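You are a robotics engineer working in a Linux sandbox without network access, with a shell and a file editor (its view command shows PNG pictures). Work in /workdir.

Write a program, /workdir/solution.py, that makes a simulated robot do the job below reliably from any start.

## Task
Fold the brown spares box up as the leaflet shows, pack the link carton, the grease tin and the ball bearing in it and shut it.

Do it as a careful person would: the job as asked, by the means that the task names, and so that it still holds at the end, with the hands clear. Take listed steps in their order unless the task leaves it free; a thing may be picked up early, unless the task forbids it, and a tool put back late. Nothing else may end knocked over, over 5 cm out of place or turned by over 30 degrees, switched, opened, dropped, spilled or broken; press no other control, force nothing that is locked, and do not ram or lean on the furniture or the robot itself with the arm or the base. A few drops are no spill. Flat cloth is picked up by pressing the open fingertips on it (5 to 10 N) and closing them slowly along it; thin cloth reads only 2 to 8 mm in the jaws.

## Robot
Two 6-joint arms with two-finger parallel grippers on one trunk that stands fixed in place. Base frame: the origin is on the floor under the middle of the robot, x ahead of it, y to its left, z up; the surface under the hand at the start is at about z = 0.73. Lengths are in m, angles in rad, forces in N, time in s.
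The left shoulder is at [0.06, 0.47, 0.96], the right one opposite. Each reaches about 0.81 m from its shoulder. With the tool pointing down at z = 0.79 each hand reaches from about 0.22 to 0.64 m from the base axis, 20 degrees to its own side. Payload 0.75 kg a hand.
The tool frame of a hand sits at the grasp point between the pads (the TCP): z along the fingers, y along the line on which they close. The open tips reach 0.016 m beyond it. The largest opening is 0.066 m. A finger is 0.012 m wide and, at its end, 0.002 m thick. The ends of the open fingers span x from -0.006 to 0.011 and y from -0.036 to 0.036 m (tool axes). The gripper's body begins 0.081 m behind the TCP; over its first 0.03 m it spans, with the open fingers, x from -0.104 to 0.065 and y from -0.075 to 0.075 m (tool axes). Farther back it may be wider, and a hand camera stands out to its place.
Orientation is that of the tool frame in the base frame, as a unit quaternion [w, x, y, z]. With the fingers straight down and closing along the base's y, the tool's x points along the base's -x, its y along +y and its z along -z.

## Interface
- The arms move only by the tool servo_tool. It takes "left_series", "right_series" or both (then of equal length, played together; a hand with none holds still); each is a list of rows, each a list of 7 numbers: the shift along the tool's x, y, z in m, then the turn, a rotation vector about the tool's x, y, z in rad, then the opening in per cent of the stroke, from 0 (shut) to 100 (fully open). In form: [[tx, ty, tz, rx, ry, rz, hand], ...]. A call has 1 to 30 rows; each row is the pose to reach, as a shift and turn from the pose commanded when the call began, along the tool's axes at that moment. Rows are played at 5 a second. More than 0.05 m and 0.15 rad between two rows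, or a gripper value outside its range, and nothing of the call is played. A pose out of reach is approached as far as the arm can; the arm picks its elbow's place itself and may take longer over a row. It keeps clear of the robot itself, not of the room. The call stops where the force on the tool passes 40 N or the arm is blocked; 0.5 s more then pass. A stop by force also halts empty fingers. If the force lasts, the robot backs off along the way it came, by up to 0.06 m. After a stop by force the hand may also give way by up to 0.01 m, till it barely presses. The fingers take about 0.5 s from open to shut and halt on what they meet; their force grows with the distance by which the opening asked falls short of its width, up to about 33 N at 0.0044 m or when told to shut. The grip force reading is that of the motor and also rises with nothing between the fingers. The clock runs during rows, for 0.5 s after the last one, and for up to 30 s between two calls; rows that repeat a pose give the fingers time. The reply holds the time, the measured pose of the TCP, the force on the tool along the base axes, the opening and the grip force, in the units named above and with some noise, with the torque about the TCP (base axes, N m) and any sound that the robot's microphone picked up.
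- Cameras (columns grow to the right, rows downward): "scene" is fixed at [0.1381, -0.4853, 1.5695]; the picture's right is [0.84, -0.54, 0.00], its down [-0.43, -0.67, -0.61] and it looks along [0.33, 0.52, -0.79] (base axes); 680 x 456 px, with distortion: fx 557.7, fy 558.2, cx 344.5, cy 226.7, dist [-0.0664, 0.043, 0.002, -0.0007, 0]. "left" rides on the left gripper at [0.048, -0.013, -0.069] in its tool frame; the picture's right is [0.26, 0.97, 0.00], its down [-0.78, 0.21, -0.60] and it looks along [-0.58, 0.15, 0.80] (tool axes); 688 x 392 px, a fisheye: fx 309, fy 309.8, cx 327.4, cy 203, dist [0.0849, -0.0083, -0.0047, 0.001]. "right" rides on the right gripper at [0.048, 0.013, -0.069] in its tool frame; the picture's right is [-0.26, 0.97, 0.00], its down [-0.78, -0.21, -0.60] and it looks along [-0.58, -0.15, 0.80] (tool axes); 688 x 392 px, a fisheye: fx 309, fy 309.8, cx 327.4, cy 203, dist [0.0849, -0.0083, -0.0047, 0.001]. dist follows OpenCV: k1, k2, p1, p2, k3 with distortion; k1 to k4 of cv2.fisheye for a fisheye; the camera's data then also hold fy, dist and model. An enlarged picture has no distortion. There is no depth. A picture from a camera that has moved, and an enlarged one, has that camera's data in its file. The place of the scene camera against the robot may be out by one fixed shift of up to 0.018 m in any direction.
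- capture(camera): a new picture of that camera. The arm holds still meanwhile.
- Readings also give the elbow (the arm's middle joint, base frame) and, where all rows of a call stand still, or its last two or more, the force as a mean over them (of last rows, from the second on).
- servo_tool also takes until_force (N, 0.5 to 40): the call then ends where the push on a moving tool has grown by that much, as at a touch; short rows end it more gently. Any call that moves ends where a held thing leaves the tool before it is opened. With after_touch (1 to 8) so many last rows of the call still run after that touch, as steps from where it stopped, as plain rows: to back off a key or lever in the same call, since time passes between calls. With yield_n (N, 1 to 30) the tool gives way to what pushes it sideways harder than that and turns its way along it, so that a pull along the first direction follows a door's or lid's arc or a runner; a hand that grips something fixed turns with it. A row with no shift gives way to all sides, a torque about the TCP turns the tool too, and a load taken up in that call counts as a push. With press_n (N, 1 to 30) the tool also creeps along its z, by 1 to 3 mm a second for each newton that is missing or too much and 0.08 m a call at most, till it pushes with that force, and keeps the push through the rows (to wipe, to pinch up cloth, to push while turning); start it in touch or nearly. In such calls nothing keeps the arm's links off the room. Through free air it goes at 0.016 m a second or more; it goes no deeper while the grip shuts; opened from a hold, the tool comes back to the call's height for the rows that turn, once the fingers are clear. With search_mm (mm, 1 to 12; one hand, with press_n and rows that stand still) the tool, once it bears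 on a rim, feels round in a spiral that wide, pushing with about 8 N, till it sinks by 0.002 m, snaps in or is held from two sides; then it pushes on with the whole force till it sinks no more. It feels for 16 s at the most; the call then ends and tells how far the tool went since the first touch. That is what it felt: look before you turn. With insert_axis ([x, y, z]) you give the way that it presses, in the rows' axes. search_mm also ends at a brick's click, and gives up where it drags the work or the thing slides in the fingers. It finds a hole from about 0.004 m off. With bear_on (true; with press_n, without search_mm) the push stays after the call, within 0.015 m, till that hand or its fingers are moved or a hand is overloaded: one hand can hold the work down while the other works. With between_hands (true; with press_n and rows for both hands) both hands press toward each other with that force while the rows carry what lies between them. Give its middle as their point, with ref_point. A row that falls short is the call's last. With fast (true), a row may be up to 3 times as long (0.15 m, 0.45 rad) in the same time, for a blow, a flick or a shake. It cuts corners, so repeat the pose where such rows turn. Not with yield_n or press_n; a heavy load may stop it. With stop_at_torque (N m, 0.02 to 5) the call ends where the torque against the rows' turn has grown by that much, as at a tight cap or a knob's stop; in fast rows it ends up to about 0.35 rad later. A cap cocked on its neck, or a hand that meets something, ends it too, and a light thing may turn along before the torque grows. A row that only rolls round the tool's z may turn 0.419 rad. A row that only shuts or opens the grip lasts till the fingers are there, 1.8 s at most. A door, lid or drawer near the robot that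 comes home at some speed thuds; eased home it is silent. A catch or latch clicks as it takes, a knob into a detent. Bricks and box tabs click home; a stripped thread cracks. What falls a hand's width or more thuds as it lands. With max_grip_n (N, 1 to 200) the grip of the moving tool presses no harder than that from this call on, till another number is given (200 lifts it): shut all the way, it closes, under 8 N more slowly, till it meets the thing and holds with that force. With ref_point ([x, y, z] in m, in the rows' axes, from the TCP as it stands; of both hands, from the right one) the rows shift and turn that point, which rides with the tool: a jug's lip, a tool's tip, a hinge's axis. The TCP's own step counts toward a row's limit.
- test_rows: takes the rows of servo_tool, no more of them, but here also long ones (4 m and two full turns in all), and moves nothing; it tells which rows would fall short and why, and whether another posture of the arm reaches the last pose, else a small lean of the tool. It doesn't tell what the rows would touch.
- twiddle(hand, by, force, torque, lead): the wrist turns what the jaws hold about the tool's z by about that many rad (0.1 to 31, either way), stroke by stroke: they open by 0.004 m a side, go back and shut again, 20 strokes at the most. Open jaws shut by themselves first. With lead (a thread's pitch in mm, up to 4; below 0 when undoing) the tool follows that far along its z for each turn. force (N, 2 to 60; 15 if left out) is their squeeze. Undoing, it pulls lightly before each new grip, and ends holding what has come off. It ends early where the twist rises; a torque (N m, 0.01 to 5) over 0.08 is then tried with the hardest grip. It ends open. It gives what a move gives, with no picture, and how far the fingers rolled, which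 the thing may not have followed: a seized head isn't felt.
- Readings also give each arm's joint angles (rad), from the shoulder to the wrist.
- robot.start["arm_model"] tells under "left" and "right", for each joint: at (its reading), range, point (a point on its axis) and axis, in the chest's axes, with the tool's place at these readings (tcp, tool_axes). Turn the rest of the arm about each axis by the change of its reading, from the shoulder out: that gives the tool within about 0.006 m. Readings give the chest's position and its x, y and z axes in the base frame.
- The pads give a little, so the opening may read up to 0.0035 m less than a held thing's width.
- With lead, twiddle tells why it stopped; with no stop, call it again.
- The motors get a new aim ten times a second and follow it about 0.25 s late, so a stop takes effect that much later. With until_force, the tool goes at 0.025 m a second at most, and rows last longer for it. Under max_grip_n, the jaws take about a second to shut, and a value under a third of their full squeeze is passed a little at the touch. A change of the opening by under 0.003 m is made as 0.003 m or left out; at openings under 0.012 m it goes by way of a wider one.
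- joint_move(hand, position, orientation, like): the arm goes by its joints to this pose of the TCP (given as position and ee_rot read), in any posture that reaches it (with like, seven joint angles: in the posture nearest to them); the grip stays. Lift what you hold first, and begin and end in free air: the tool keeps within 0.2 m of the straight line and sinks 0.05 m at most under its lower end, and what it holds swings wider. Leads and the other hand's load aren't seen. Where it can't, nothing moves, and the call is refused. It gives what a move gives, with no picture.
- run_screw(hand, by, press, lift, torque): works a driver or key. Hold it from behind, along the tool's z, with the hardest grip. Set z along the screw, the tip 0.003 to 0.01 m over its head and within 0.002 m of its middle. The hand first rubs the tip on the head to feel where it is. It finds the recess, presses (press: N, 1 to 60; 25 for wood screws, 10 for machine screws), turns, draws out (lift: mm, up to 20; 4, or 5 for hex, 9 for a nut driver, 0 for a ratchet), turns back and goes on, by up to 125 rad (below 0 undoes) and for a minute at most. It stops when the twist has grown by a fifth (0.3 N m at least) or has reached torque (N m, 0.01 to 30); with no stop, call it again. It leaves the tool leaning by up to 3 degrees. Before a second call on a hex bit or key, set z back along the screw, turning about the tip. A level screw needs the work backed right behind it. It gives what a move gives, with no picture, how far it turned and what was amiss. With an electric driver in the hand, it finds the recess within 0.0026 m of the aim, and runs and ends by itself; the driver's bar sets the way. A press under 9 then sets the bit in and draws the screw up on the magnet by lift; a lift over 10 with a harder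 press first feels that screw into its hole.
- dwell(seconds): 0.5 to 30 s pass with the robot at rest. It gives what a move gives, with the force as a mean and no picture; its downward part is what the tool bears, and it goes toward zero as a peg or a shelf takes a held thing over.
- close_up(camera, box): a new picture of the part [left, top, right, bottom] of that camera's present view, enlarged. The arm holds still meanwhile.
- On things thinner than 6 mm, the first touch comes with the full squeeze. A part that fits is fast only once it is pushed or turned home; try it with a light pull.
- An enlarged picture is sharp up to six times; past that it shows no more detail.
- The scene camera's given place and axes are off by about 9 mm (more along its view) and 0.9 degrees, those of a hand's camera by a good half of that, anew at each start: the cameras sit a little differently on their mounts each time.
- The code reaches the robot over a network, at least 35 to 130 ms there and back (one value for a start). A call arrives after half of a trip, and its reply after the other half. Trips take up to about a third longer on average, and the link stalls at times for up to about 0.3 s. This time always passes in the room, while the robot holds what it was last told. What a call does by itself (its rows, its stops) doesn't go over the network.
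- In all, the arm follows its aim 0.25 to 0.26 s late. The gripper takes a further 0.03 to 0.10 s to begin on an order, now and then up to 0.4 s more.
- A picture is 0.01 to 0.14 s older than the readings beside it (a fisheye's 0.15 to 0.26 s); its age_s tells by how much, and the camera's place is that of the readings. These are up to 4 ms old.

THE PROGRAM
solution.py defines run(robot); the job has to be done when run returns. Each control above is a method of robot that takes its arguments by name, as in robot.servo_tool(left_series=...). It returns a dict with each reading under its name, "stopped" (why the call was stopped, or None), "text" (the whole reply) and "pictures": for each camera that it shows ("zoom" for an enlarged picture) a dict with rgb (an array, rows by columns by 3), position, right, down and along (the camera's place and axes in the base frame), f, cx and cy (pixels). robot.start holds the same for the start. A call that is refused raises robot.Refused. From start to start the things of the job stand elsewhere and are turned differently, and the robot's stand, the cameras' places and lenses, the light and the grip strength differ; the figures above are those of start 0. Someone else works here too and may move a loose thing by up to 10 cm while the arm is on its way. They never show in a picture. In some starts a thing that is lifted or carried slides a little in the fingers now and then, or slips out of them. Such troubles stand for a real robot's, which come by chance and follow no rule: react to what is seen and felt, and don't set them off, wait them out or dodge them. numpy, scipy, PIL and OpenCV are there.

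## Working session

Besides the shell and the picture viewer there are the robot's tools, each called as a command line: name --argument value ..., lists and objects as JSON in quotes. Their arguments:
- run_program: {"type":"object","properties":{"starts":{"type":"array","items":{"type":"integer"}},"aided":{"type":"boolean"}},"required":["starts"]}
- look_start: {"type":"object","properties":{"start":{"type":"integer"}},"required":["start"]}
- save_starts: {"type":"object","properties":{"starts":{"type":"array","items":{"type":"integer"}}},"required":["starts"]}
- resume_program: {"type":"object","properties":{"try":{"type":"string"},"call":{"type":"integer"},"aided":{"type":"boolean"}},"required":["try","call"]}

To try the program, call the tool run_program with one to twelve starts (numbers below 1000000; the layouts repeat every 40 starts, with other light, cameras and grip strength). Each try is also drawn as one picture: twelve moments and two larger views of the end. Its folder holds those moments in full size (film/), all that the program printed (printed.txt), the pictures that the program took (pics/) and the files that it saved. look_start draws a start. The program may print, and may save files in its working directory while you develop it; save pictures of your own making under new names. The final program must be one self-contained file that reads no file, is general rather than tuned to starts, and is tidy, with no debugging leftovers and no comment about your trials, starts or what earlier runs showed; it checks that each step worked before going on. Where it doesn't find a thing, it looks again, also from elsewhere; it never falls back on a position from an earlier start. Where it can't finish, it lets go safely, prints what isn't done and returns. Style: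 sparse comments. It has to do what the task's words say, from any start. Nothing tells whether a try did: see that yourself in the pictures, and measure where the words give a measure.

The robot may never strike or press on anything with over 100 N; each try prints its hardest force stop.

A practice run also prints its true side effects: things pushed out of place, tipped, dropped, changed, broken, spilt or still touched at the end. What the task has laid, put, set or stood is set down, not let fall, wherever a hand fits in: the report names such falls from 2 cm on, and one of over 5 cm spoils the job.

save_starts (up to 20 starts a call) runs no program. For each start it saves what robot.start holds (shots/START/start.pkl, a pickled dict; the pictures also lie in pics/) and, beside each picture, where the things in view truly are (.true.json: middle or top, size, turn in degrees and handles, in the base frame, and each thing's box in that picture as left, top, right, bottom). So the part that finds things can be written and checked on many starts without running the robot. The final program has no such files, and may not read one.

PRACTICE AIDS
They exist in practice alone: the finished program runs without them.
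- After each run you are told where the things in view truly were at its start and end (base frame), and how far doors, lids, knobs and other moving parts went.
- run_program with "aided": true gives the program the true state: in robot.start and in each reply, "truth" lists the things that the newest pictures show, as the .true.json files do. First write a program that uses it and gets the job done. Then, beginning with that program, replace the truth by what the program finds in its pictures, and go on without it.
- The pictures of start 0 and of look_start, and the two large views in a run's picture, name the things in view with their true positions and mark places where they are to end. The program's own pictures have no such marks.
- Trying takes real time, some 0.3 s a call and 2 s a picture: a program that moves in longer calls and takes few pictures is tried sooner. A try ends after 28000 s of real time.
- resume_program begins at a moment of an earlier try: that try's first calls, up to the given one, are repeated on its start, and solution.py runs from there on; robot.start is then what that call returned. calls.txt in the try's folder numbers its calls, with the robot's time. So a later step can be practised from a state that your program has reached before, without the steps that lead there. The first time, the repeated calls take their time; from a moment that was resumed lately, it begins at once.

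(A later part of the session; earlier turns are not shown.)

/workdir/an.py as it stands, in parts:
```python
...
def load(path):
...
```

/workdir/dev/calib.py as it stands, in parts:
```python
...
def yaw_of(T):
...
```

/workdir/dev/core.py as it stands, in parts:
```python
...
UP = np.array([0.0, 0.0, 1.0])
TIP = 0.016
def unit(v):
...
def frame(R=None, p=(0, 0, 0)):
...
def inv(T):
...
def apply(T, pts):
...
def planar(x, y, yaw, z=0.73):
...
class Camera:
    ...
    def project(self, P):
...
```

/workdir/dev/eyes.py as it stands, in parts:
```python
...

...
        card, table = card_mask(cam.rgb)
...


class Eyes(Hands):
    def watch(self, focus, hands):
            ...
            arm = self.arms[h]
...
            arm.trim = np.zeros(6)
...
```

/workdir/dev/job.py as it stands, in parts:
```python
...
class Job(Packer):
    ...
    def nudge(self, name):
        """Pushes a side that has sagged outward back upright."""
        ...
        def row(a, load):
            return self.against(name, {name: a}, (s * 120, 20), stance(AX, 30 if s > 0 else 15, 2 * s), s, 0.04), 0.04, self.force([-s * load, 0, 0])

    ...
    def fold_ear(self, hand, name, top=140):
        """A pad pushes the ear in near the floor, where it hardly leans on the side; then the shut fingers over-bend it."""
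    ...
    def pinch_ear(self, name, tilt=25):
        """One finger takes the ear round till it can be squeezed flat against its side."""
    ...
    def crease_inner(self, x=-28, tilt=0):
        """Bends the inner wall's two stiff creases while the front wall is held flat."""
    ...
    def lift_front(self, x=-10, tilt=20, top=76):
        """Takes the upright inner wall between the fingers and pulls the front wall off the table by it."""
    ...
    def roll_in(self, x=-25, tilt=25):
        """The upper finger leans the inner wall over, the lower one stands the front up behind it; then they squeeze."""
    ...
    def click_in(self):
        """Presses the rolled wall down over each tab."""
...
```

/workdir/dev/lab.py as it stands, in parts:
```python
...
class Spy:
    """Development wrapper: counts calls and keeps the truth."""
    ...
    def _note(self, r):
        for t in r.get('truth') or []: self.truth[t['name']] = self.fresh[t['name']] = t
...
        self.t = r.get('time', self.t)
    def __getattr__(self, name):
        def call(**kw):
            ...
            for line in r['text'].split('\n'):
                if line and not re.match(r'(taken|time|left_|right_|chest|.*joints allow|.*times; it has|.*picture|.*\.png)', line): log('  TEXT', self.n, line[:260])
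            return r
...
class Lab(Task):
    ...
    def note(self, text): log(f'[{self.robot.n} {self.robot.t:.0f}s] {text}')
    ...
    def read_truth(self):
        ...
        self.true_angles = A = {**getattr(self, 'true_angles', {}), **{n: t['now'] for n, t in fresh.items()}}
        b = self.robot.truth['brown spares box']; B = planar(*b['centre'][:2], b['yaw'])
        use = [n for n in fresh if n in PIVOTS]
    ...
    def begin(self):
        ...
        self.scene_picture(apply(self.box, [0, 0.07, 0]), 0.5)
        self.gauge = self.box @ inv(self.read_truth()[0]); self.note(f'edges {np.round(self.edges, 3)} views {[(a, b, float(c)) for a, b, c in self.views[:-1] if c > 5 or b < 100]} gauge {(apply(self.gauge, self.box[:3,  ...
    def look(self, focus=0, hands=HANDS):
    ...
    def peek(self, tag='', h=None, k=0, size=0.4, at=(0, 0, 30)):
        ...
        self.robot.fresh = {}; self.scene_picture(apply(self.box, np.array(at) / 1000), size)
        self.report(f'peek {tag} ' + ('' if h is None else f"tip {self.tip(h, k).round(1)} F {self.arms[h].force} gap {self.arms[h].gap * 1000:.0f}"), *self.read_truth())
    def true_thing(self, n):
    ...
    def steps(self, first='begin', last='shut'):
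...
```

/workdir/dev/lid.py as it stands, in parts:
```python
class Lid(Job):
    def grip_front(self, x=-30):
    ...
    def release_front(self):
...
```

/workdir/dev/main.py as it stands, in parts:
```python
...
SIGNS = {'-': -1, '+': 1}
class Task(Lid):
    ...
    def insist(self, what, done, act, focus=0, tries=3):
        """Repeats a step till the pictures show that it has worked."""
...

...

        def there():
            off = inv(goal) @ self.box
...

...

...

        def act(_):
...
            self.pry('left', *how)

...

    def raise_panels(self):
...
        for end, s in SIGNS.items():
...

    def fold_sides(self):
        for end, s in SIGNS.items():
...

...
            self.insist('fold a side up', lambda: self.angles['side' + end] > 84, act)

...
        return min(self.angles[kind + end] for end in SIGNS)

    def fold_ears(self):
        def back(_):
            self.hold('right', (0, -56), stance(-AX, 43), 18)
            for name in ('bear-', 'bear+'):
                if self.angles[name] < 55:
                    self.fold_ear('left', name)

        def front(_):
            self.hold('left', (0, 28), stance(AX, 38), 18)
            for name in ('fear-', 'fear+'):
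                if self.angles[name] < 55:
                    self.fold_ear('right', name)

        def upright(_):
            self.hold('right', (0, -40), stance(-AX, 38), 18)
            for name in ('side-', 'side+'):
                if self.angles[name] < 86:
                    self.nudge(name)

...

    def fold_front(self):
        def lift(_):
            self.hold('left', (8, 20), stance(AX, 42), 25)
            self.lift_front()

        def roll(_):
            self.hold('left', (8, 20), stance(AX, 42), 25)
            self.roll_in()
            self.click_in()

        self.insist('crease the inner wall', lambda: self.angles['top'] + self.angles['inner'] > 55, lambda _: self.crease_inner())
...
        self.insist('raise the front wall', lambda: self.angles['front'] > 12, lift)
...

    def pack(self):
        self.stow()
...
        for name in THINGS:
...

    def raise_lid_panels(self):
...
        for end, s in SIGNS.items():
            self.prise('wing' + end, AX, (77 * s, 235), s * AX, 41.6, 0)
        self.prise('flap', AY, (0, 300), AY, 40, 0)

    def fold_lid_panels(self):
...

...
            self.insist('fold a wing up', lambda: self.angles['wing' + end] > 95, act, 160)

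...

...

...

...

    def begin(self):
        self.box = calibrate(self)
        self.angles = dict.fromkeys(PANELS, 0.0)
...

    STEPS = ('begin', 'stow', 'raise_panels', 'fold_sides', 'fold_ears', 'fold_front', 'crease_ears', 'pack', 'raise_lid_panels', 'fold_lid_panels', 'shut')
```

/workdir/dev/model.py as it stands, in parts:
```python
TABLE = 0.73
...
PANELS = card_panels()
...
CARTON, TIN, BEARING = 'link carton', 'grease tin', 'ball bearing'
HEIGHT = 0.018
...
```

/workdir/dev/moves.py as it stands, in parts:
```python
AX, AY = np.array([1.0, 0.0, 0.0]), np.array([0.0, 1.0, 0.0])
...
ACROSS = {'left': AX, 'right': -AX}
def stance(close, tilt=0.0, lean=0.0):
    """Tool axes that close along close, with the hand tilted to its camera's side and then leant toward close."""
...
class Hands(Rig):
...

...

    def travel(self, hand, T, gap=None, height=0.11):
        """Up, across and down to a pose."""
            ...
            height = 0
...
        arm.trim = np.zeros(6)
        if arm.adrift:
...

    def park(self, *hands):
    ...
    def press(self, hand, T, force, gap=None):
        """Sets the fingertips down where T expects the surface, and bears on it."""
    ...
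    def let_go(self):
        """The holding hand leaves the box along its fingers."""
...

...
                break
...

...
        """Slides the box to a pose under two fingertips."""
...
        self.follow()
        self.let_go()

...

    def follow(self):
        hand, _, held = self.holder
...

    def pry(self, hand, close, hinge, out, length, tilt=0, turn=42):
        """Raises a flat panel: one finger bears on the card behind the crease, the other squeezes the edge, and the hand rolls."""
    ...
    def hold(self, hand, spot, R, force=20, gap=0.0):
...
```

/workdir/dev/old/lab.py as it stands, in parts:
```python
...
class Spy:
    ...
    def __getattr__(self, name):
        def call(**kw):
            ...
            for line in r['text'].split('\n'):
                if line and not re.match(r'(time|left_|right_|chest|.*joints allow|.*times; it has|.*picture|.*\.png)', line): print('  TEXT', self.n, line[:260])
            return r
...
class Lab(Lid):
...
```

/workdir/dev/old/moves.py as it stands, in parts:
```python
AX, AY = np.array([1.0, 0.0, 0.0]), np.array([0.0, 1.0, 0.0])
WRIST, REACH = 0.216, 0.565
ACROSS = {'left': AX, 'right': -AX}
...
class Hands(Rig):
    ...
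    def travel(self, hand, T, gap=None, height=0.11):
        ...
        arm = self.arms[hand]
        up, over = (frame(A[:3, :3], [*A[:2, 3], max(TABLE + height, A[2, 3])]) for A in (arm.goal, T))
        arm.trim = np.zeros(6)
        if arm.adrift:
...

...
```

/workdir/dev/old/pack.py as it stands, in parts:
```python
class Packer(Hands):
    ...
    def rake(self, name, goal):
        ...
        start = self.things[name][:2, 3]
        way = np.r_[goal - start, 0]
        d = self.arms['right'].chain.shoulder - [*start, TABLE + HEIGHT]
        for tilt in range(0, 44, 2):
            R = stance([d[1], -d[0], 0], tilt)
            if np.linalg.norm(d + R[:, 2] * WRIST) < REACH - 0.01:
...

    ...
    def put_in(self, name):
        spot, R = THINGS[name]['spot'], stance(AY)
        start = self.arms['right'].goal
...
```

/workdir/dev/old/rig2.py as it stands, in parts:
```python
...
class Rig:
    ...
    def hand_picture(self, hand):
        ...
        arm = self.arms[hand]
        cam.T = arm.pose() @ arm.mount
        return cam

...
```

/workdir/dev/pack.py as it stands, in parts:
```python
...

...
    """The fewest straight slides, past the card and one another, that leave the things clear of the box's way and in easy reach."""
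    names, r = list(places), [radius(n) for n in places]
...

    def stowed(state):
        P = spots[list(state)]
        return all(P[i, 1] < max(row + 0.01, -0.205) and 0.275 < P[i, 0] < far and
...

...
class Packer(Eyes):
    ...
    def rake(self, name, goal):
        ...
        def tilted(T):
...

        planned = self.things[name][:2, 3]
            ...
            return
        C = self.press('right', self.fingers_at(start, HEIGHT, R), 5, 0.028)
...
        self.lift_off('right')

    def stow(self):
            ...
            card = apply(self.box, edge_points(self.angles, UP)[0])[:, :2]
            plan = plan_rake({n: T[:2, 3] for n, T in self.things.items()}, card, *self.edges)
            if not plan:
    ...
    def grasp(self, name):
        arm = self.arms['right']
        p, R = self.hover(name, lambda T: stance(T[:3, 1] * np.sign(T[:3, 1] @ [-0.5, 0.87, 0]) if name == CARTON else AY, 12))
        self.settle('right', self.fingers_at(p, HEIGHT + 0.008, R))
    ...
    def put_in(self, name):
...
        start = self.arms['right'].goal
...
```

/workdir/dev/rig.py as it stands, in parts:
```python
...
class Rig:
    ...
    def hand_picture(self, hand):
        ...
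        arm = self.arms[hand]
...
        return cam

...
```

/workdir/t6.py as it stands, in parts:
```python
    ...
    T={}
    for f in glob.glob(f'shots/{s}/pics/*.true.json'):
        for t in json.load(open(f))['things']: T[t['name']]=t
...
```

```bash
cd /workdir && python3 - <<'E'
p='/workdir/dev/moves.py'; s=open(p).read()
a=s.index('    def drag('); b=s.index('    def follow(')
s=s[:a]+'''    def shove(self, hand, goal, force):
        """Slides what the fingertips bear on till the hand truly is at the goal."""
        arm, aim = self.arms[hand], goal
        way = (goal - arm.pose())[:3, 3] * [1, 1, 0]
        push = force * (DOWN + FRICTION * way / max(np.linalg.norm(way), 0.012))
        for _ in range(3):
            self.move(hand, aim, push=push, step=0.012, turn=0.04, hold=1)
            miss = (goal - arm.pose())[:3, 3] * [1, 1, 0]
            self.note(f'    shove miss {(miss * 1000).round()} F {arm.force}')
            if np.linalg.norm(miss) < 0.003:
                break
            aim = frame(p=np.clip(miss, -0.015, 0.015)) @ aim

    def drag(self, goal, spot):
        """Slides the box to a pose under two fingertips."""
        tilt = max(self.least_tilt('left', apply(B, [*np.divide(spot, 1000), 0]), AX, 16) for B in (self.box, goal))
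        self.hold('left', spot, stance(AX, tilt), 18, STROKE)
        self.shove('left', goal @ inv(self.holder[2]), 18)
        self.follow()
        self.let_go()

    def least_tilt(self, hand, p, close, least=0):
        d = self.arms[hand].chain.shoulder - p
        return next((t for t in range(least, 44, 2) if np.linalg.norm(d + stance(close, t)[:, 2] * WRIST) < REACH), 44)

'''+s[b:]
s=s.replace("WRIST, REACH = 0.216, 0.565","WRIST, REACH = 0.216, 0.555\nFRICTION = 0.42")
s=s.replace('''        up, over = (frame(A[:3, :3], [*A[:2, 3], max(TABLE + height, A[2, 3])]) for A in (arm.goal, T))
''','''        up, over = (self.above(hand, A, height) for A in (arm.goal, T))
''')
s=s.replace('''    def travel(self''','''    def above(self, hand, T, height):
        """A pose raised to this height over the table, and drawn in where the arm would be at full stretch."""
        T = frame(T[:3, :3], [*T[:2, 3], max(TABLE + height, T[2, 3])])
        d = apply(T, [0, 0, TIP - WRIST]) - self.arms[hand].chain.shoulder
        return frame(p=-unit(d * [1, 1, 0]) * max(np.linalg.norm(d) - 0.595, 0)) @ T

    def travel(self''')
open(p,'w').write(s)

p='/workdir/dev/eyes.py'; s=open(p).read()
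s=s.replace("up = frame(arm.goal[:3, :3], [*arm.goal[:2, 3], max(TABLE + 0.13, arm.goal[2, 3])])","up = self.above(h, arm.goal, 0.13)")
s=s.replace('''class Eyes(Hands):''','''def table_edges(cams):
    """How far the table top reaches toward the robot (x) and to its right (y)."""
    x, y = np.arange(0.2, 0.62, 0.004), np.arange(-0.42, 0.2, 0.004)
    P = np.stack([*np.meshgrid(x, y, indexing='ij'), np.full((len(x), len(y)), TABLE)], -1)
    top = seen = 0
    for cam in cams:
        card, table = card_mask(cam.rgb)
        uv = cam.project(P)
        shown = in_picture(cam, uv) & (sample((cam.hidden | card).astype(np.float32), uv) < 0.5)
        top, seen = top + shown * sample(table.astype(np.float32), uv), seen + shown
    right = np.argmax(top[x > 0.38].sum(0) > 0.3 * seen[x > 0.38].sum(0) + 5)
    near = np.argmax(top[:, right + 3:].sum(1) > 0.6 * seen[:, right + 3:].sum(1) + 5)
    return x[near], y[right]


class Eyes(Hands):''')
open(p,'w').write(s)

p='/workdir/dev/rig.py'; s=open(p).read()
s=s.replace('''        cam.T = arm.pose() @ arm.mount
''','''        cam.T, cam.hidden = arm.pose() @ arm.mount, finger_shadow(cam, arm.mount, arm.gap)
''')
open(p,'w').write(s)

p='/workdir/dev/pack.py'; s=open(p).read()
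s=s.replace("def plan_rake(places, card):","def plan_rake(places, card, near, right):")
s=s.replace('''    row = [(x, -0.258) for x in np.linspace(0.3, 0.52, 5)]
    spots = np.array([*places.values(), *row, *[(x, y) for x in (0.31, 0.42, 0.53) for y in (-0.17, -0.1)], (0.62, -0.258)])
''','''    far, row = min(0.575, near + 0.29), max(right + 0.034, -0.24)
    xs = np.linspace(max(near + 0.045, 0.3), far - 0.012, 5)
    spots = np.array([*places.values(), *[(x, row) for x in xs], *[(x, y) for x in xs[::2] for y in (-0.14, -0.07)], (far + 0.06, row)])
''')
s=s.replace('''all(P[i, 1] + r[i] < -0.205 and 0.28 < P[i, 0] < 0.54 and np.linalg.norm(P[i] - P[i - 1]) > r[i] + r[i - 1] + 0.024
                   for i in range(len(P)))''','''all(P[i, 1] < max(row + 0.01, -0.205) and 0.275 < P[i, 0] < far and
                   all(np.linalg.norm(P[i] - P[j]) > r[i] + r[j] + 0.012 for j in range(i)) for i in range(len(P)))''')
s=s.replace('''            d = self.arms['right'].chain.shoulder - T[:3, 3] - UP * HEIGHT
            stances = [stance([d[1], -d[0], 0], tilt) for tilt in range(0, 44, 2)]
            return next((R for R in stances if np.linalg.norm(d + R[:, 2] * WRIST) < REACH - 0.015), stances[-1])
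''','''            close = np.cross(self.arms['right'].chain.shoulder - T[:3, 3], UP)
            return stance(close, max(self.least_tilt('right', p + UP * HEIGHT, close) for p in (T[:3, 3], np.r_[goal, TABLE])))
''')
s=s.replace('''        way = np.r_[goal - start, 0]
        C = self.press('right', self.fingers_at(start, HEIGHT, R), 5, 0.028)
        self.move('right', frame(p=way) @ C, push=DOWN * 6 + 2.5 * unit(way), step=0.012, hold=1)
''','''        C = self.press('right', self.fingers_at(start, HEIGHT, R), 5, 0.028)
        self.shove('right', frame(p=np.r_[goal - start, 0]) @ C, 6)
''')
s=s.replace("self.things.items()}, card)","self.things.items()}, card, *self.edges)")
s=s.replace("lambda T: stance(T[:3, 1] * np.sign(T[1, 1]) if name == CARTON else AY))","lambda T: stance(T[:3, 1] * np.sign(T[:3, 1] @ [-0.5, 0.87, 0]) if name == CARTON else AY, 12))")
s=s.replace("spot, R = THINGS[name]['spot'], stance(AY)","spot, R = THINGS[name]['spot'], stance(AY, 12)")
open(p,'w').write(s)

p='/workdir/dev/model.py'; s=open(p).read()
s=s[:s.index('THINGS = ')]+'''THINGS = {TIN: dict(size=(0.052, 0.052), grip=16, spot=(-34, -22)),
          BEARING: dict(size=(0.047, 0.047), grip=20, spot=(35, -23)),
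          CARTON: dict(size=(0.072, 0.042), grip=8, spot=(0, 38))}
'''
open(p,'w').write(s)

p='/workdir/dev/job.py'; s=open(p).read()
s=s.replace("stance(AX, 22 if s > 0 else 12, 2 * s), s, 0.04)","stance(AX, 30 if s > 0 else 15, 2 * s), s, 0.04)")
open(p,'w').write(s)

p='/workdir/dev/main.py'; s=open(p).read()
s=s.replace("FOLDING, ROLLING, PACKING, SHUTTING = (planar(x, y, 0) for x, y in ((0.39, 0.155), (0.385, 0.11), (0.38, -0.075), (0.385, -0.118)))",
'''# Where the box stands for each stage so that both arms reach: y, how y changes with the box's x, and where on the card it is dragged.
PLACES = dict(prising=(0.16, 0.7, 40), sides=(0.15, -0.3, 40), front=(0.108, -0.75, 170), packing=(-0.035, -0.3, 175),
              lid=(-0.112, 0.9, 175), wings=(-0.12, -0.3, 175))''')
a=s.index('    def place('); b=s.index('    def fold_sides(')
s=s[:a]+'''    def place(self, stage, within=0.008):
        y, slope, spot = PLACES[stage]
        x = max(0.39, self.edges[0] + 0.078)
        goal = planar(x, y + slope * (x - 0.39), 0)

        def there():
            off = inv(goal) @ self.box
            return abs(off[0, 3]) < 0.008 and abs(off[1, 3]) < within and abs(yaw_of(off)) < 3

        self.insist('slide the box to its place', there, lambda _: self.drag(goal, (0, spot)), 140 * (y < 0), 4)

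    def prise(self, name, *how):
        on_lid = PANELS[name][0] == 'lid'

        def act(_):
            self.place('lid' if on_lid else 'prising', 0.012)
            self.pry('left', *how)

        self.insist(f'raise the {name}', lambda: self.angles[name] + self.angles['top'] * (name == 'inner') > 12 + 6 * (name != 'inner'), act, 160 * on_lid, 4)

    def raise_panels(self):
        self.place('prising')
        self.prise('inner', AY, (0, -136.6), -AY, 53.4, 12, 44)
        for end, s in SIGNS.items():
            self.prise('side' + end, AX, (81.5 * s, 0), s * AX, 50.1)

'''+s[b:]
s=s.replace("self.place(FOLDING, within=0.012)","self.place('sides', 0.016)")
a=s.index('    def fold_ears('); b=s.index('    def pack(')
s=s[:a]+'''    def least(self, kind):
        return min(self.angles[kind + end] for end in SIGNS)

    def fold_ears(self):
        def back(_):
            self.hold('right', (0, -56), stance(-AX, 43), 18)
            for name in ('bear-', 'bear+'):
                if self.angles[name] < 55:
                    self.fold_ear('left', name)

        def front(_):
            self.hold('left', (0, 28), stance(AX, 38), 18)
            for name in ('fear-', 'fear+'):
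                if self.angles[name] < 55:
                    self.fold_ear('right', name)

        def upright(_):
            self.hold('right', (0, -40), stance(-AX, 38), 18)
            for name in ('side-', 'side+'):
                if self.angles[name] < 86:
                    self.nudge(name)

        self.place('sides', 0.016)
        self.insist('fold the back ears in', lambda: self.least('bear') > 55, back)
        self.place('front')
        self.insist('fold the front ears in', lambda: self.least('fear') > 55, front)
        self.insist('set the sides upright', lambda: self.least('side') > 86, upright)

    def fold_front(self):
        def lift(_):
            self.hold('left', (8, 20), stance(AX, 42), 25)
            self.lift_front()

        def roll(_):
            self.hold('left', (8, 20), stance(AX, 42), 25)
            self.roll_in()
            self.click_in()

        self.insist('crease the inner wall', lambda: self.angles['top'] + self.angles['inner'] > 55, lambda _: self.crease_inner())
        self.place('front', 0.012)
        self.insist('raise the front wall', lambda: self.angles['front'] > 12, lift)
        self.insist('roll the inner wall in', lambda: min(self.angles[n] for n in ('front', 'top', 'inner')) > 82, roll, tries=1)

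    def crease_ears(self):
        def pinch(_):
            self.grip_front()
            for name in ('bear-', 'bear+'):
                if self.angles[name] < 87:
                    self.pinch_ear(name)
            self.park('left')
            self.release_front()

        self.insist('crease the back ears', lambda: self.least('bear') > 87, pinch)

'''+s[b:]
s=s.replace("self.place(PACKING, (0, 175), 60)","self.place('packing')")
s=s.replace("        self.place(SHUTTING, (0, 175), 120)\n","        self.place('lid')\n")
s=s.replace("'wing' + end, SHUTTING, (0, 175), 160, AX","'wing' + end, AX").replace("'flap', SHUTTING, (0, 175), 160, AY","'flap', AY")
s=s.replace("            self.insist('fold a wing up'","            self.place('wings', 0.014)\n            self.insist('fold a wing up'")
s=s.replace("        self.angles = dict.fromkeys(PANELS, 0.0)\n","        self.angles = dict.fromkeys(PANELS, 0.0)\n        self.edges = table_edges([self.overview(i) for i in (1, 0)])\n")
s=s.replace("'fold_front', 'pack'","'fold_front', 'crease_ears', 'pack'")
open(p,'w').write(s)

p='/workdir/dev/lab.py'; s=open(p).read()
s=s.replace('''        m = re.findall(r'(\\d+_\\w+)\\.png', r['text'])
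        if m: self.file = m[-1]
''','''        for k, pic in (r.get('pictures') or {}).items():
            self.file = f'v{self.n:04d}_{k}'
            if self.n: cv2.imwrite(self.file + '.png', pic['rgb'][:, :, ::-1]); pickle.dump({a: b for a, b in pic.items() if a != 'rgb'}, open(self.file + '.pkl', 'wb'))
''')
s=s.replace("r'(time|left_","r'(taken|time|left_")
s=s.replace("self.note(f'views {self.views} gauge","self.note(f'edges {np.round(self.edges, 3)} views {[(a, b, float(c)) for a, b, c in self.views[:-1] if c > 5 or b < 100]} gauge")
s=s.replace("{cams[hands[0]].meta[0][:-5]} ","").replace("f'peek {self.robot.file[:-5]} {tag} '","f'peek {tag} '")
open(p,'w').write(s)
E
cat > dev/x.py <<'E'
def run(robot):
    Lab(Spy(robot)).steps()
E
cat > t5.py <<'E'
from cm import *
import json,glob,time
near={1:.3,2:.35,6:.3,7:.3,10:.3,13:.3,14:.3,15:.3,23:.3,26:.3,35:.3,39:.3}
right=dict(enumerate([-.35,-.25,-.25,-.4,-.35,-.3,-.25,-.25,-.3,-.3,-.3,-.3,-.3,-.25,-.35,-.3,-.25,-.25,-.25,-.35,-.25,-.3,-.35,-.25,-.3,-.25,-.25,-.3,-.3,-.3,-.25,-.25,-.3,-.4,-.3,-.3,-.35,-.35,-.3,-.25]))
for s in range(40):
    T={}
    for f in glob.glob(f'shots/{s}/pics/*.true.json'):
        for t in json.load(open(f))['things']: T[t['name']]=t
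    b=T['brown spares box']; B=planar(*b['centre'][:2],b['yaw'])
    P={n:np.array(T[n]['centre'][:2]) for n in THINGS}
    card=apply(B,edge_points({},UP)[0])[:,:2]; t=time.time()
    p=plan_rake(P,card,near.get(s,.25),right[s])
    print(s,f'{time.time()-t:.0f}s',p and ' '.join(f'{n[0]}{g[0]:.2f}'+'*'*int(g[1]>-.2) for n,g in p),end=' | ')
E
./mk.sh && python3 t5.py && ./mk.sh lab x
```

```text
built
0 0s g0.30 l0.41 b0.53 | 1 0s g0.45 b0.34 l0.56 | 2 1s l0.56 b0.39 g0.48 | 3 0s g0.41 l0.53 | 4 0s b0.30 g0.41 l0.53 | 5 0s b0.30 g0.41 l0.53 | 6 1s g0.56 b0.34 l0.45 | 7 0s g0.45 b0.34 l0.56 | 8 0s g0.41 b0.53 | 9 0s g0.41 l0.53 | 10 0s b0.34 g0.45 l0.56 | 11 0s g0.30 l0.53 b0.41 | 12 0s b0.41 l0.53 | 13 1s b0.34 g0.45 l0.56 | 14 0s b0.45 l0.34 | 15 0s b0.45 g0.56 l0.34 | 16 0s b0.41 l0.53 g0.30 | 17 1s b0.53 g0.41 l0.30 | 18 0s b0.30 g0.53 l0.41 | 19 0s g0.41 b0.30 l0.53 | 20 0s g0.41 b0.30 l0.53 | 21 0s b0.41 | 22 0s [] | 23 0s b0.34 g0.45 l0.56 | 24 0s g0.30 b0.41 l0.53 | 25 0s l0.41 g0.30 b0.53 | 26 1s b0.34 l0.45 g0.56 | 27 0s g0.30 l0.41 b0.53 | 28 0s l0.53 | 29 0s g0.53 l0.41 | 30 0s g0.30 l0.53 b0.41 | 31 1s b0.30 g0.41 l0.53 | 32 0s b0.30 l0.47 | 33 0s l0.53 | 34 0s g0.30 l0.53 | 35 0s l0.56 | 36 0s [] | 37 0s b0.41 l0.53 | 38 0s b0.30 g0.41 l0.53 | 39 0s g0.45 b0.34 l0.56 | built
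```

run_program --starts '[12,2,25,33]' --aided true

```text
start 12: the program ran to its end; ended at 488 s after 296 calls; force stops 0; side effects: none; picture: runs/067_start12/film.png
truly, at the start (base frame, m): brown spares box middle [0.421, 0.032, 0.731], turned -1.0 degrees; link carton middle [0.562, -0.223, 0.739], turned -148.0 degrees; brown spares box inside top [0.421, 0.034, 0.733], turned -1.0 degrees; grease tin middle [0.316, -0.218, 0.739], turned 109.0 degrees; ball bearing middle [0.461, -0.201, 0.739], turned -28.0 degrees; brown spares box left side middle [0.314, 0.034, 0.731], turned to 0.0 degrees (shut 90.0, open 0.0); brown spares box left back ear middle [0.316, 0.145, 0.731], turned to 0.0 degrees (shut 90.0, open 0.0); brown spares box back wall middle [0.423, 0.144, 0.731], turned to -0.0 degrees (shut 90.0, open 0.0); wheel fork middle [0.404, -0.439, 0.751], turned -88.0 degrees; brown spares box left front ear middle [0.312, -0.078, 0.731], turned to -0.0 degrees (shut 90.0, open 0.0); brown spares box left lid wing middle [0.329, 0.255, 0.731], turned to 0.0 degrees (shut 90.0, open 0.0); brown spares box inner wall middle [0.417, -0.136, 0.731], turned to 0.0 degrees (shut 90.0, open 0.0); brown spares box front wall middle [0.418, -0.08, 0.731], turned to -0.0 degrees (shut 90.0, open 0.0); brown spares box lid middle [0.425, 0.25, 0.731], turned to 0.0 degrees (shut 90.0, open 0.0); wheel fork middle [0.274, -0.437, 0.751], turned -92.0 degrees; wheel fork middle [0.404, -0.509, 0.751], turned -93.0 degrees
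truly, at the end (base frame, m): brown spares box middle [0.379, 0.159, 0.731], turned -1.0 degrees; link carton middle [0.53, -0.241, 0.739], turned -148.0 degrees; brown spares box inside top [0.379, 0.161, 0.733], turned -1.0 degrees; grease tin middle [0.316, -0.218, 0.739], turned 109.0 degrees; ball bearing middle [0.414, -0.241, 0.739], turned -28.0 degrees; wheel fork middle [0.274, -0.511, 0.751], turned -87.0 degrees; wheel fork middle [0.274, -0.437, 0.751], turned -92.0 degrees; brown spares box lid flap middle [0.386, 0.479, 0.732], turned to 0.0 degrees (shut 90.0, open 0.0); wheel fork middle [0.404, -0.509, 0.751], turned -93.0 degrees; brown spares box left lid wing middle [0.287, 0.382, 0.732], turned to 0.0 degrees (shut 90.0, open 0.0); polish bottle middle [0.4, 0.668, 0.77], turned -90.0 degrees; wheel fork middle [0.404, -0.439, 0.751], turned -88.0 degrees; felt wheel middle [0.322, 0.704, 0.739], turned 90.0 degrees; brown spares box lid middle [0.384, 0.377, 0.732], turned to -0.0 degrees (shut 90.0, open 0.0); compound bar middle [0.405, 0.739, 0.766], turned -98.0 degrees; brown spares box left back ear middle [0.276, 0.272, 0.74], turned to 0.0 degrees (shut 90.0, open 0.0)
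truly, parts that move: brown spares box left side turns from 90 (shut) to 0 (open) degrees: 0 at the start, 0 to 22.8 on the way, 18.9 at the end; brown spares box left back ear turns from 90 (shut) to 0 (open) degrees: 0 at the start, 0 to 0.1 on the way, 0 at the end; brown spares box back wall turns from 90 (shut) to 0 (open) degrees: -0 at the start, -0 to -0 on the way, 0 at the end; brown spares box left front ear turns from 90 (shut) to 0 (open) degrees: -0 at the start, -0 to -0 on the way, -0 at the end; brown spares box left lid wing turns from 90 (shut) to 0 (open) degrees: 0 at the start, 0 to 0 on the way, 0 at the end; brown spares box inner wall turns from 90 (shut) to 0 (open) degrees: 0 at the start, 0 to 25.3 on the way, 6.5 at the end; brown spares box front wall turns from 90 (shut) to 0 (open) degrees: -0 at the start, -0.1 to 0.2 on the way, 0 at the end; brown spares box lid turns from 90 (shut) to 0 (open) degrees: 0 at the start, 0 to 0 on the way, -0 at the end
FAILED raise_panels could not raise the side+

start 2: the program ran to its end; ended at 473 s after 278 calls; force stops 0; side effects: none; picture: runs/067_start2/film.png
truly, at the start (base frame, m): brown spares box middle [0.466, 0.181, 0.731], turned 1.0 degrees; link carton middle [0.613, -0.127, 0.739], turned -173.0 degrees; brown spares box inside top [0.466, 0.183, 0.733], turned 1.0 degrees; grease tin middle [0.521, -0.08, 0.739], turned -31.0 degrees; ball bearing middle [0.438, -0.13, 0.739], turned 100.0 degrees; brown spares box back wall middle [0.465, 0.293, 0.731], turned to -0.0 degrees (shut 90.0, open 0.0); brown spares box left back ear middle [0.358, 0.291, 0.731], turned to 0.0 degrees (shut 90.0, open 0.0); brown spares box left side middle [0.359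, 0.18, 0.731], turned to -0.0 degrees (shut 90.0, open 0.0); brown spares box right back ear middle [0.571, 0.294, 0.731], turned to 0.0 degrees (shut 90.0, open 0.0); brown spares box right side middle [0.573, 0.182, 0.731], turned to -0.0 degrees (shut 90.0, open 0.0); brown spares box lid middle [0.463, 0.399, 0.731], turned to 0.0 degrees (shut 90.0, open 0.0); brown spares box front wall middle [0.468, 0.069, 0.731], turned to -0.0 degrees (shut 90.0, open 0.0); brown spares box left lid wing middle [0.367, 0.401, 0.731], turned to 0.0 degrees (shut 90.0, open 0.0); brown spares box left front ear middle [0.361, 0.067, 0.731], turned to -0.0 degrees (shut 90.0, open 0.0); brown spares box wall top middle [0.468, 0.041, 0.731], turned to -0.0 degrees (shut 90.0, open 0.0); brown spares box right lid wing middle [0.56, 0.404, 0.731], turned to 0.0 degrees (shut 90.0, open 0.0)
truly, at the end (base frame, m): brown spares box middle [0.416, 0.189, 0.732], turned -1.0 degrees; link carton middle [0.56, -0.233, 0.739], turned -173.0 degrees; brown spares box inside top [0.416, 0.19, 0.733], turned -1.0 degrees; grease tin middle [0.477, -0.232, 0.739], turned -31.0 degrees; ball bearing middle [0.394, -0.231, 0.739], turned 101.0 degrees; wheel fork middle [0.374, -0.461, 0.751], turned -87.0 degrees; brown spares box left lid wing middle [0.323, 0.411, 0.732], turned to 0.0 degrees (shut 90.0, open 0.0); brown spares box lid flap middle [0.421, 0.509, 0.732], turned to 0.0 degrees (shut 90.0, open 0.0); wheel fork middle [0.374, -0.387, 0.751], turned -92.0 degrees; brown spares box lid middle [0.419, 0.407, 0.731], turned to 0.0 degrees (shut 90.0, open 0.0); brown spares box left back ear middle [0.313, 0.301, 0.741], turned to 0.0 degrees (shut 90.0, open 0.0); wheel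 fork middle [0.504, -0.459, 0.751], turned -93.0 degrees; brown spares box back wall middle [0.418, 0.3, 0.731], turned to -0.0 degrees (shut 90.0, open 0.0); brown spares box right lid wing middle [0.516, 0.409, 0.732], turned to 0.1 degrees (shut 90.0, open 0.0); polish bottle middle [0.5, 0.718, 0.77], turned -90.0 degrees; wheel fork middle [0.504, -0.389, 0.751], turned -88.0 degrees
truly, parts that move: brown spares box back wall turns from 90 (shut) to 0 (open) degrees: -0 at the start, -0 to -0 on the way, -0 at the end; brown spares box left back ear turns from 90 (shut) to 0 (open) degrees: 0 at the start, 0 to 0 on the way, 0 at the end; brown spares box left side turns from 90 (shut) to 0 (open) degrees: -0 at the start, -0 to 51.6 on the way, 22.4 at the end; brown spares box right back ear turns from 90 (shut) to 0 (open) degrees: 0 at the start, 0 to 0.1 on the way, 0.1 at the end; brown spares box right side turns from 90 (shut) to 0 (open) degrees: -0 at the start, -0 to 46.3 on the way, 19.5 at the end; brown spares box lid turns from 90 (shut) to 0 (open) degrees: 0 at the start, 0 to 0 on the way, 0 at the end; brown spares box front wall turns from 90 (shut) to 0 (open) degrees: -0 at the start, -0.1 to 0.4 on the way, 0.3 at the end; brown spares box left lid wing turns from 90 (shut) to 0 (open) degrees: 0 at the start, 0 to 0 on the way, 0 at the end
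FAILED raise_panels could not raise the side+

start 25: the program ran to its end; ended at 240 s after 159 calls; force stops 0; side effects: none; picture: runs/067_start25/film.png
truly, at the start (base frame, m): brown spares box middle [0.387, 0.058, 0.731], turned 17.0 degrees; link carton middle [0.507, -0.158, 0.739], turned 128.0 degrees; brown spares box inside top [0.387, 0.059, 0.733], turned 17.0 degrees; grease tin middle [0.309, -0.201, 0.739], turned -51.0 degrees; ball bearing middle [0.648, -0.13, 0.739], turned -22.0 degrees; brown spares box back wall middle [0.355, 0.165, 0.731], turned to -0.0 degrees (shut 90.0, open 0.0); brown spares box left side middle [0.285, 0.027, 0.731], turned to 0.0 degrees (shut 90.0, open 0.0); brown spares box left back ear middle [0.253, 0.134, 0.731], turned to 0.0 degrees (shut 90.0, open 0.0); brown spares box right side middle [0.489, 0.088, 0.731], turned to -0.0 degrees (shut 90.0, open 0.0); brown spares box right back ear middle [0.457, 0.195, 0.731], turned to 0.0 degrees (shut 90.0, open 0.0); brown spares box front wall middle [0.419, -0.049, 0.731], turned to -0.0 degrees (shut 90.0, open 0.0); brown spares box inner wall middle [0.436, -0.103, 0.731], turned to -0.0 degrees (shut 90.0, open 0.0); brown spares box left front ear middle [0.318, -0.081, 0.731], turned to -0.0 degrees (shut 90.0, open 0.0); brown spares box wall top middle [0.427, -0.076, 0.731], turned to -0.0 degrees (shut 90.0, open 0.0); brown spares box lid middle [0.324, 0.267, 0.731], turned to -0.0 degrees (shut 90.0, open 0.0); wheel fork middle [0.404, -0.389, 0.751], turned -88.0 degrees
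truly, at the end (base frame, m): brown spares box middle [0.395, 0.157, 0.732], turned 9.0 degrees; link carton middle [0.415, -0.226, 0.739], turned 128.0 degrees; brown spares box inside top [0.395, 0.159, 0.733], turned 9.0 degrees; grease tin middle [0.301, -0.23, 0.739], turned -51.0 degrees; ball bearing middle [0.533, -0.227, 0.739], turned -62.0 degrees; wheel fork middle [0.274, -0.461, 0.751], turned -87.0 degrees; brown spares box lid flap middle [0.344, 0.473, 0.731], turned to 0.0 degrees (shut 90.0, open 0.0); wheel fork middle [0.274, -0.387, 0.751], turned -92.0 degrees; wheel fork middle [0.404, -0.459, 0.751], turned -93.0 degrees; brown spares box left lid wing middle [0.264, 0.36, 0.732], turned to 0.0 degrees (shut 90.0, open 0.0); brown spares box lid middle [0.36, 0.372, 0.732], turned to -0.0 degrees (shut 90.0, open 0.0); wheel fork middle [0.404, -0.389, 0.751], turned -88.0 degrees; brown spares box right lid wing middle [0.455, 0.391, 0.732], turned to 0.0 degrees (shut 90.0, open 0.0); brown spares box left back ear middle [0.272, 0.25, 0.732], turned to 0.0 degrees (shut 90.0, open 0.0); brown spares box back wall middle [0.377, 0.267, 0.732], turned to 0.0 degrees (shut 90.0, open 0.0); brown spares box right back ear middle [0.482, 0.284, 0.732], turned to 0.0 degrees (shut 90.0, open 0.0)
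truly, parts that move: brown spares box back wall turns from 90 (shut) to 0 (open) degrees: -0 at the start, -0 to -0 on the way, 0 at the end; brown spares box left side turns from 90 (shut) to 0 (open) degrees: 0 at the start, 0 to 0.1 on the way, 0.1 at the end; brown spares box left back ear turns from 90 (shut) to 0 (open) degrees: 0 at the start, 0 to 0 on the way, 0 at the end; brown spares box right side turns from 90 (shut) to 0 (open) degrees: -0 at the start, -0 to 0.1 on the way, 0.1 at the end; brown spares box right back ear turns from 90 (shut) to 0 (open) degrees: 0 at the start, 0 to 0 on the way, 0 at the end; brown spares box front wall turns from 90 (shut) to 0 (open) degrees: -0 at the start, -0 to 0.2 on the way, 0.1 at the end; brown spares box inner wall turns from 90 (shut) to 0 (open) degrees: -0 at the start, -0 to -0 on the way, -0 at the end; brown spares box left front ear turns from 90 (shut) to 0 (open) degrees: -0 at the start, -0 to -0 on the way, 0 at the end
FAILED raise_panels could not slide the box to its place

start 33: the program ran to its end; ended at 188 s after 119 calls; force stops 0; side effects: none; picture: runs/067_start33/film.png
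truly, at the start (base frame, m): brown spares box middle [0.409, 0.002, 0.731], turned 20.0 degrees; link carton middle [0.621, -0.299, 0.739], turned -25.0 degrees; brown spares box inside top [0.409, 0.004, 0.733], turned 20.0 degrees; grease tin middle [0.455, -0.3, 0.739], turned 28.0 degrees; ball bearing middle [0.293, -0.247, 0.739], turned -70.0 degrees; brown spares box back wall middle [0.371, 0.107, 0.731], turned to -0.0 degrees (shut 90.0, open 0.0); brown spares box left back ear middle [0.271, 0.07, 0.731], turned to 0.0 degrees (shut 90.0, open 0.0); wheel fork middle [0.404, -0.539, 0.751], turned -88.0 degrees; brown spares box left side middle [0.309, -0.034, 0.731], turned to 0.0 degrees (shut 90.0, open 0.0); brown spares box lid middle [0.334, 0.207, 0.731], turned to 0.0 degrees (shut 90.0, open 0.0); brown spares box right back ear middle [0.471, 0.144, 0.731], turned to 0.0 degrees (shut 90.0, open 0.0); brown spares box left lid wing middle [0.243, 0.177, 0.731], turned to 0.0 degrees (shut 90.0, open 0.0); brown spares box right side middle [0.51, 0.039, 0.731], turned to -0.0 degrees (shut 90.0, open 0.0); wheel fork middle [0.274, -0.537, 0.751], turned -92.0 degrees; wheel fork middle [0.404, -0.609, 0.751], turned -93.0 degrees; brown spares box front wall middle [0.448, -0.103, 0.731], turned to -0.0 degrees (shut 90.0, open 0.0)
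truly, at the end (base frame, m): brown spares box middle [0.39, 0.16, 0.732], turned 9.0 degrees; link carton middle [0.53, -0.23, 0.739], turned -24.0 degrees; brown spares box inside top [0.39, 0.162, 0.733], turned 9.0 degrees; grease tin middle [0.455, -0.3, 0.739], turned 28.0 degrees; ball bearing middle [0.293, -0.247, 0.739], turned -70.0 degrees; wheel fork middle [0.274, -0.537, 0.751], turned -92.0 degrees; wheel fork middle [0.274, -0.611, 0.751], turned -87.0 degrees; polish bottle middle [0.4, 0.568, 0.77], turned -90.0 degrees; felt wheel middle [0.322, 0.604, 0.739], turned 90.0 degrees; brown spares box lid flap middle [0.339, 0.476, 0.732], turned to 0.0 degrees (shut 90.0, open 0.0); wheel fork middle [0.404, -0.539, 0.751], turned -88.0 degrees; compound bar middle [0.405, 0.639, 0.766], turned -98.0 degrees; wheel fork middle [0.404, -0.609, 0.751], turned -93.0 degrees; brown spares box left lid wing middle [0.259, 0.363, 0.732], turned to 0.0 degrees (shut 90.0, open 0.0); felt wheel middle [0.322, 0.687, 0.739], turned 90.0 degrees; brown spares box lid middle [0.355, 0.376, 0.731], turned to -0.0 degrees (shut 90.0, open 0.0)
truly, parts that move: brown spares box back wall turns from 90 (shut) to 0 (open) degrees: -0 at the start, -0 to -0 on the way, 0 at the end; brown spares box left back ear turns from 90 (shut) to 0 (open) degrees: 0 at the start, 0 to 0.1 on the way, 0.1 at the end; brown spares box left side turns from 90 (shut) to 0 (open) degrees: 0 at the start, 0 to 0.1 on the way, 0.1 at the end; brown spares box lid turns from 90 (shut) to 0 (open) degrees: 0 at the start, 0 to 0 on the way, -0 at the end; brown spares box right back ear turns from 90 (shut) to 0 (open) degrees: 0 at the start, 0 to 0 on the way, 0 at the end; brown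 spares box left lid wing turns from 90 (shut) to 0 (open) degrees: 0 at the start, 0 to 0 on the way, 0 at the end; brown spares box right side turns from 90 (shut) to 0 (open) degrees: -0 at the start, -0 to 0.1 on the way, 0.1 at the end; brown spares box front wall turns from 90 (shut) to 0 (open) degrees: -0 at the start, -0 to 0.2 on the way, 0.2 at the end
FAILED raise_panels could not slide the box to its place
```

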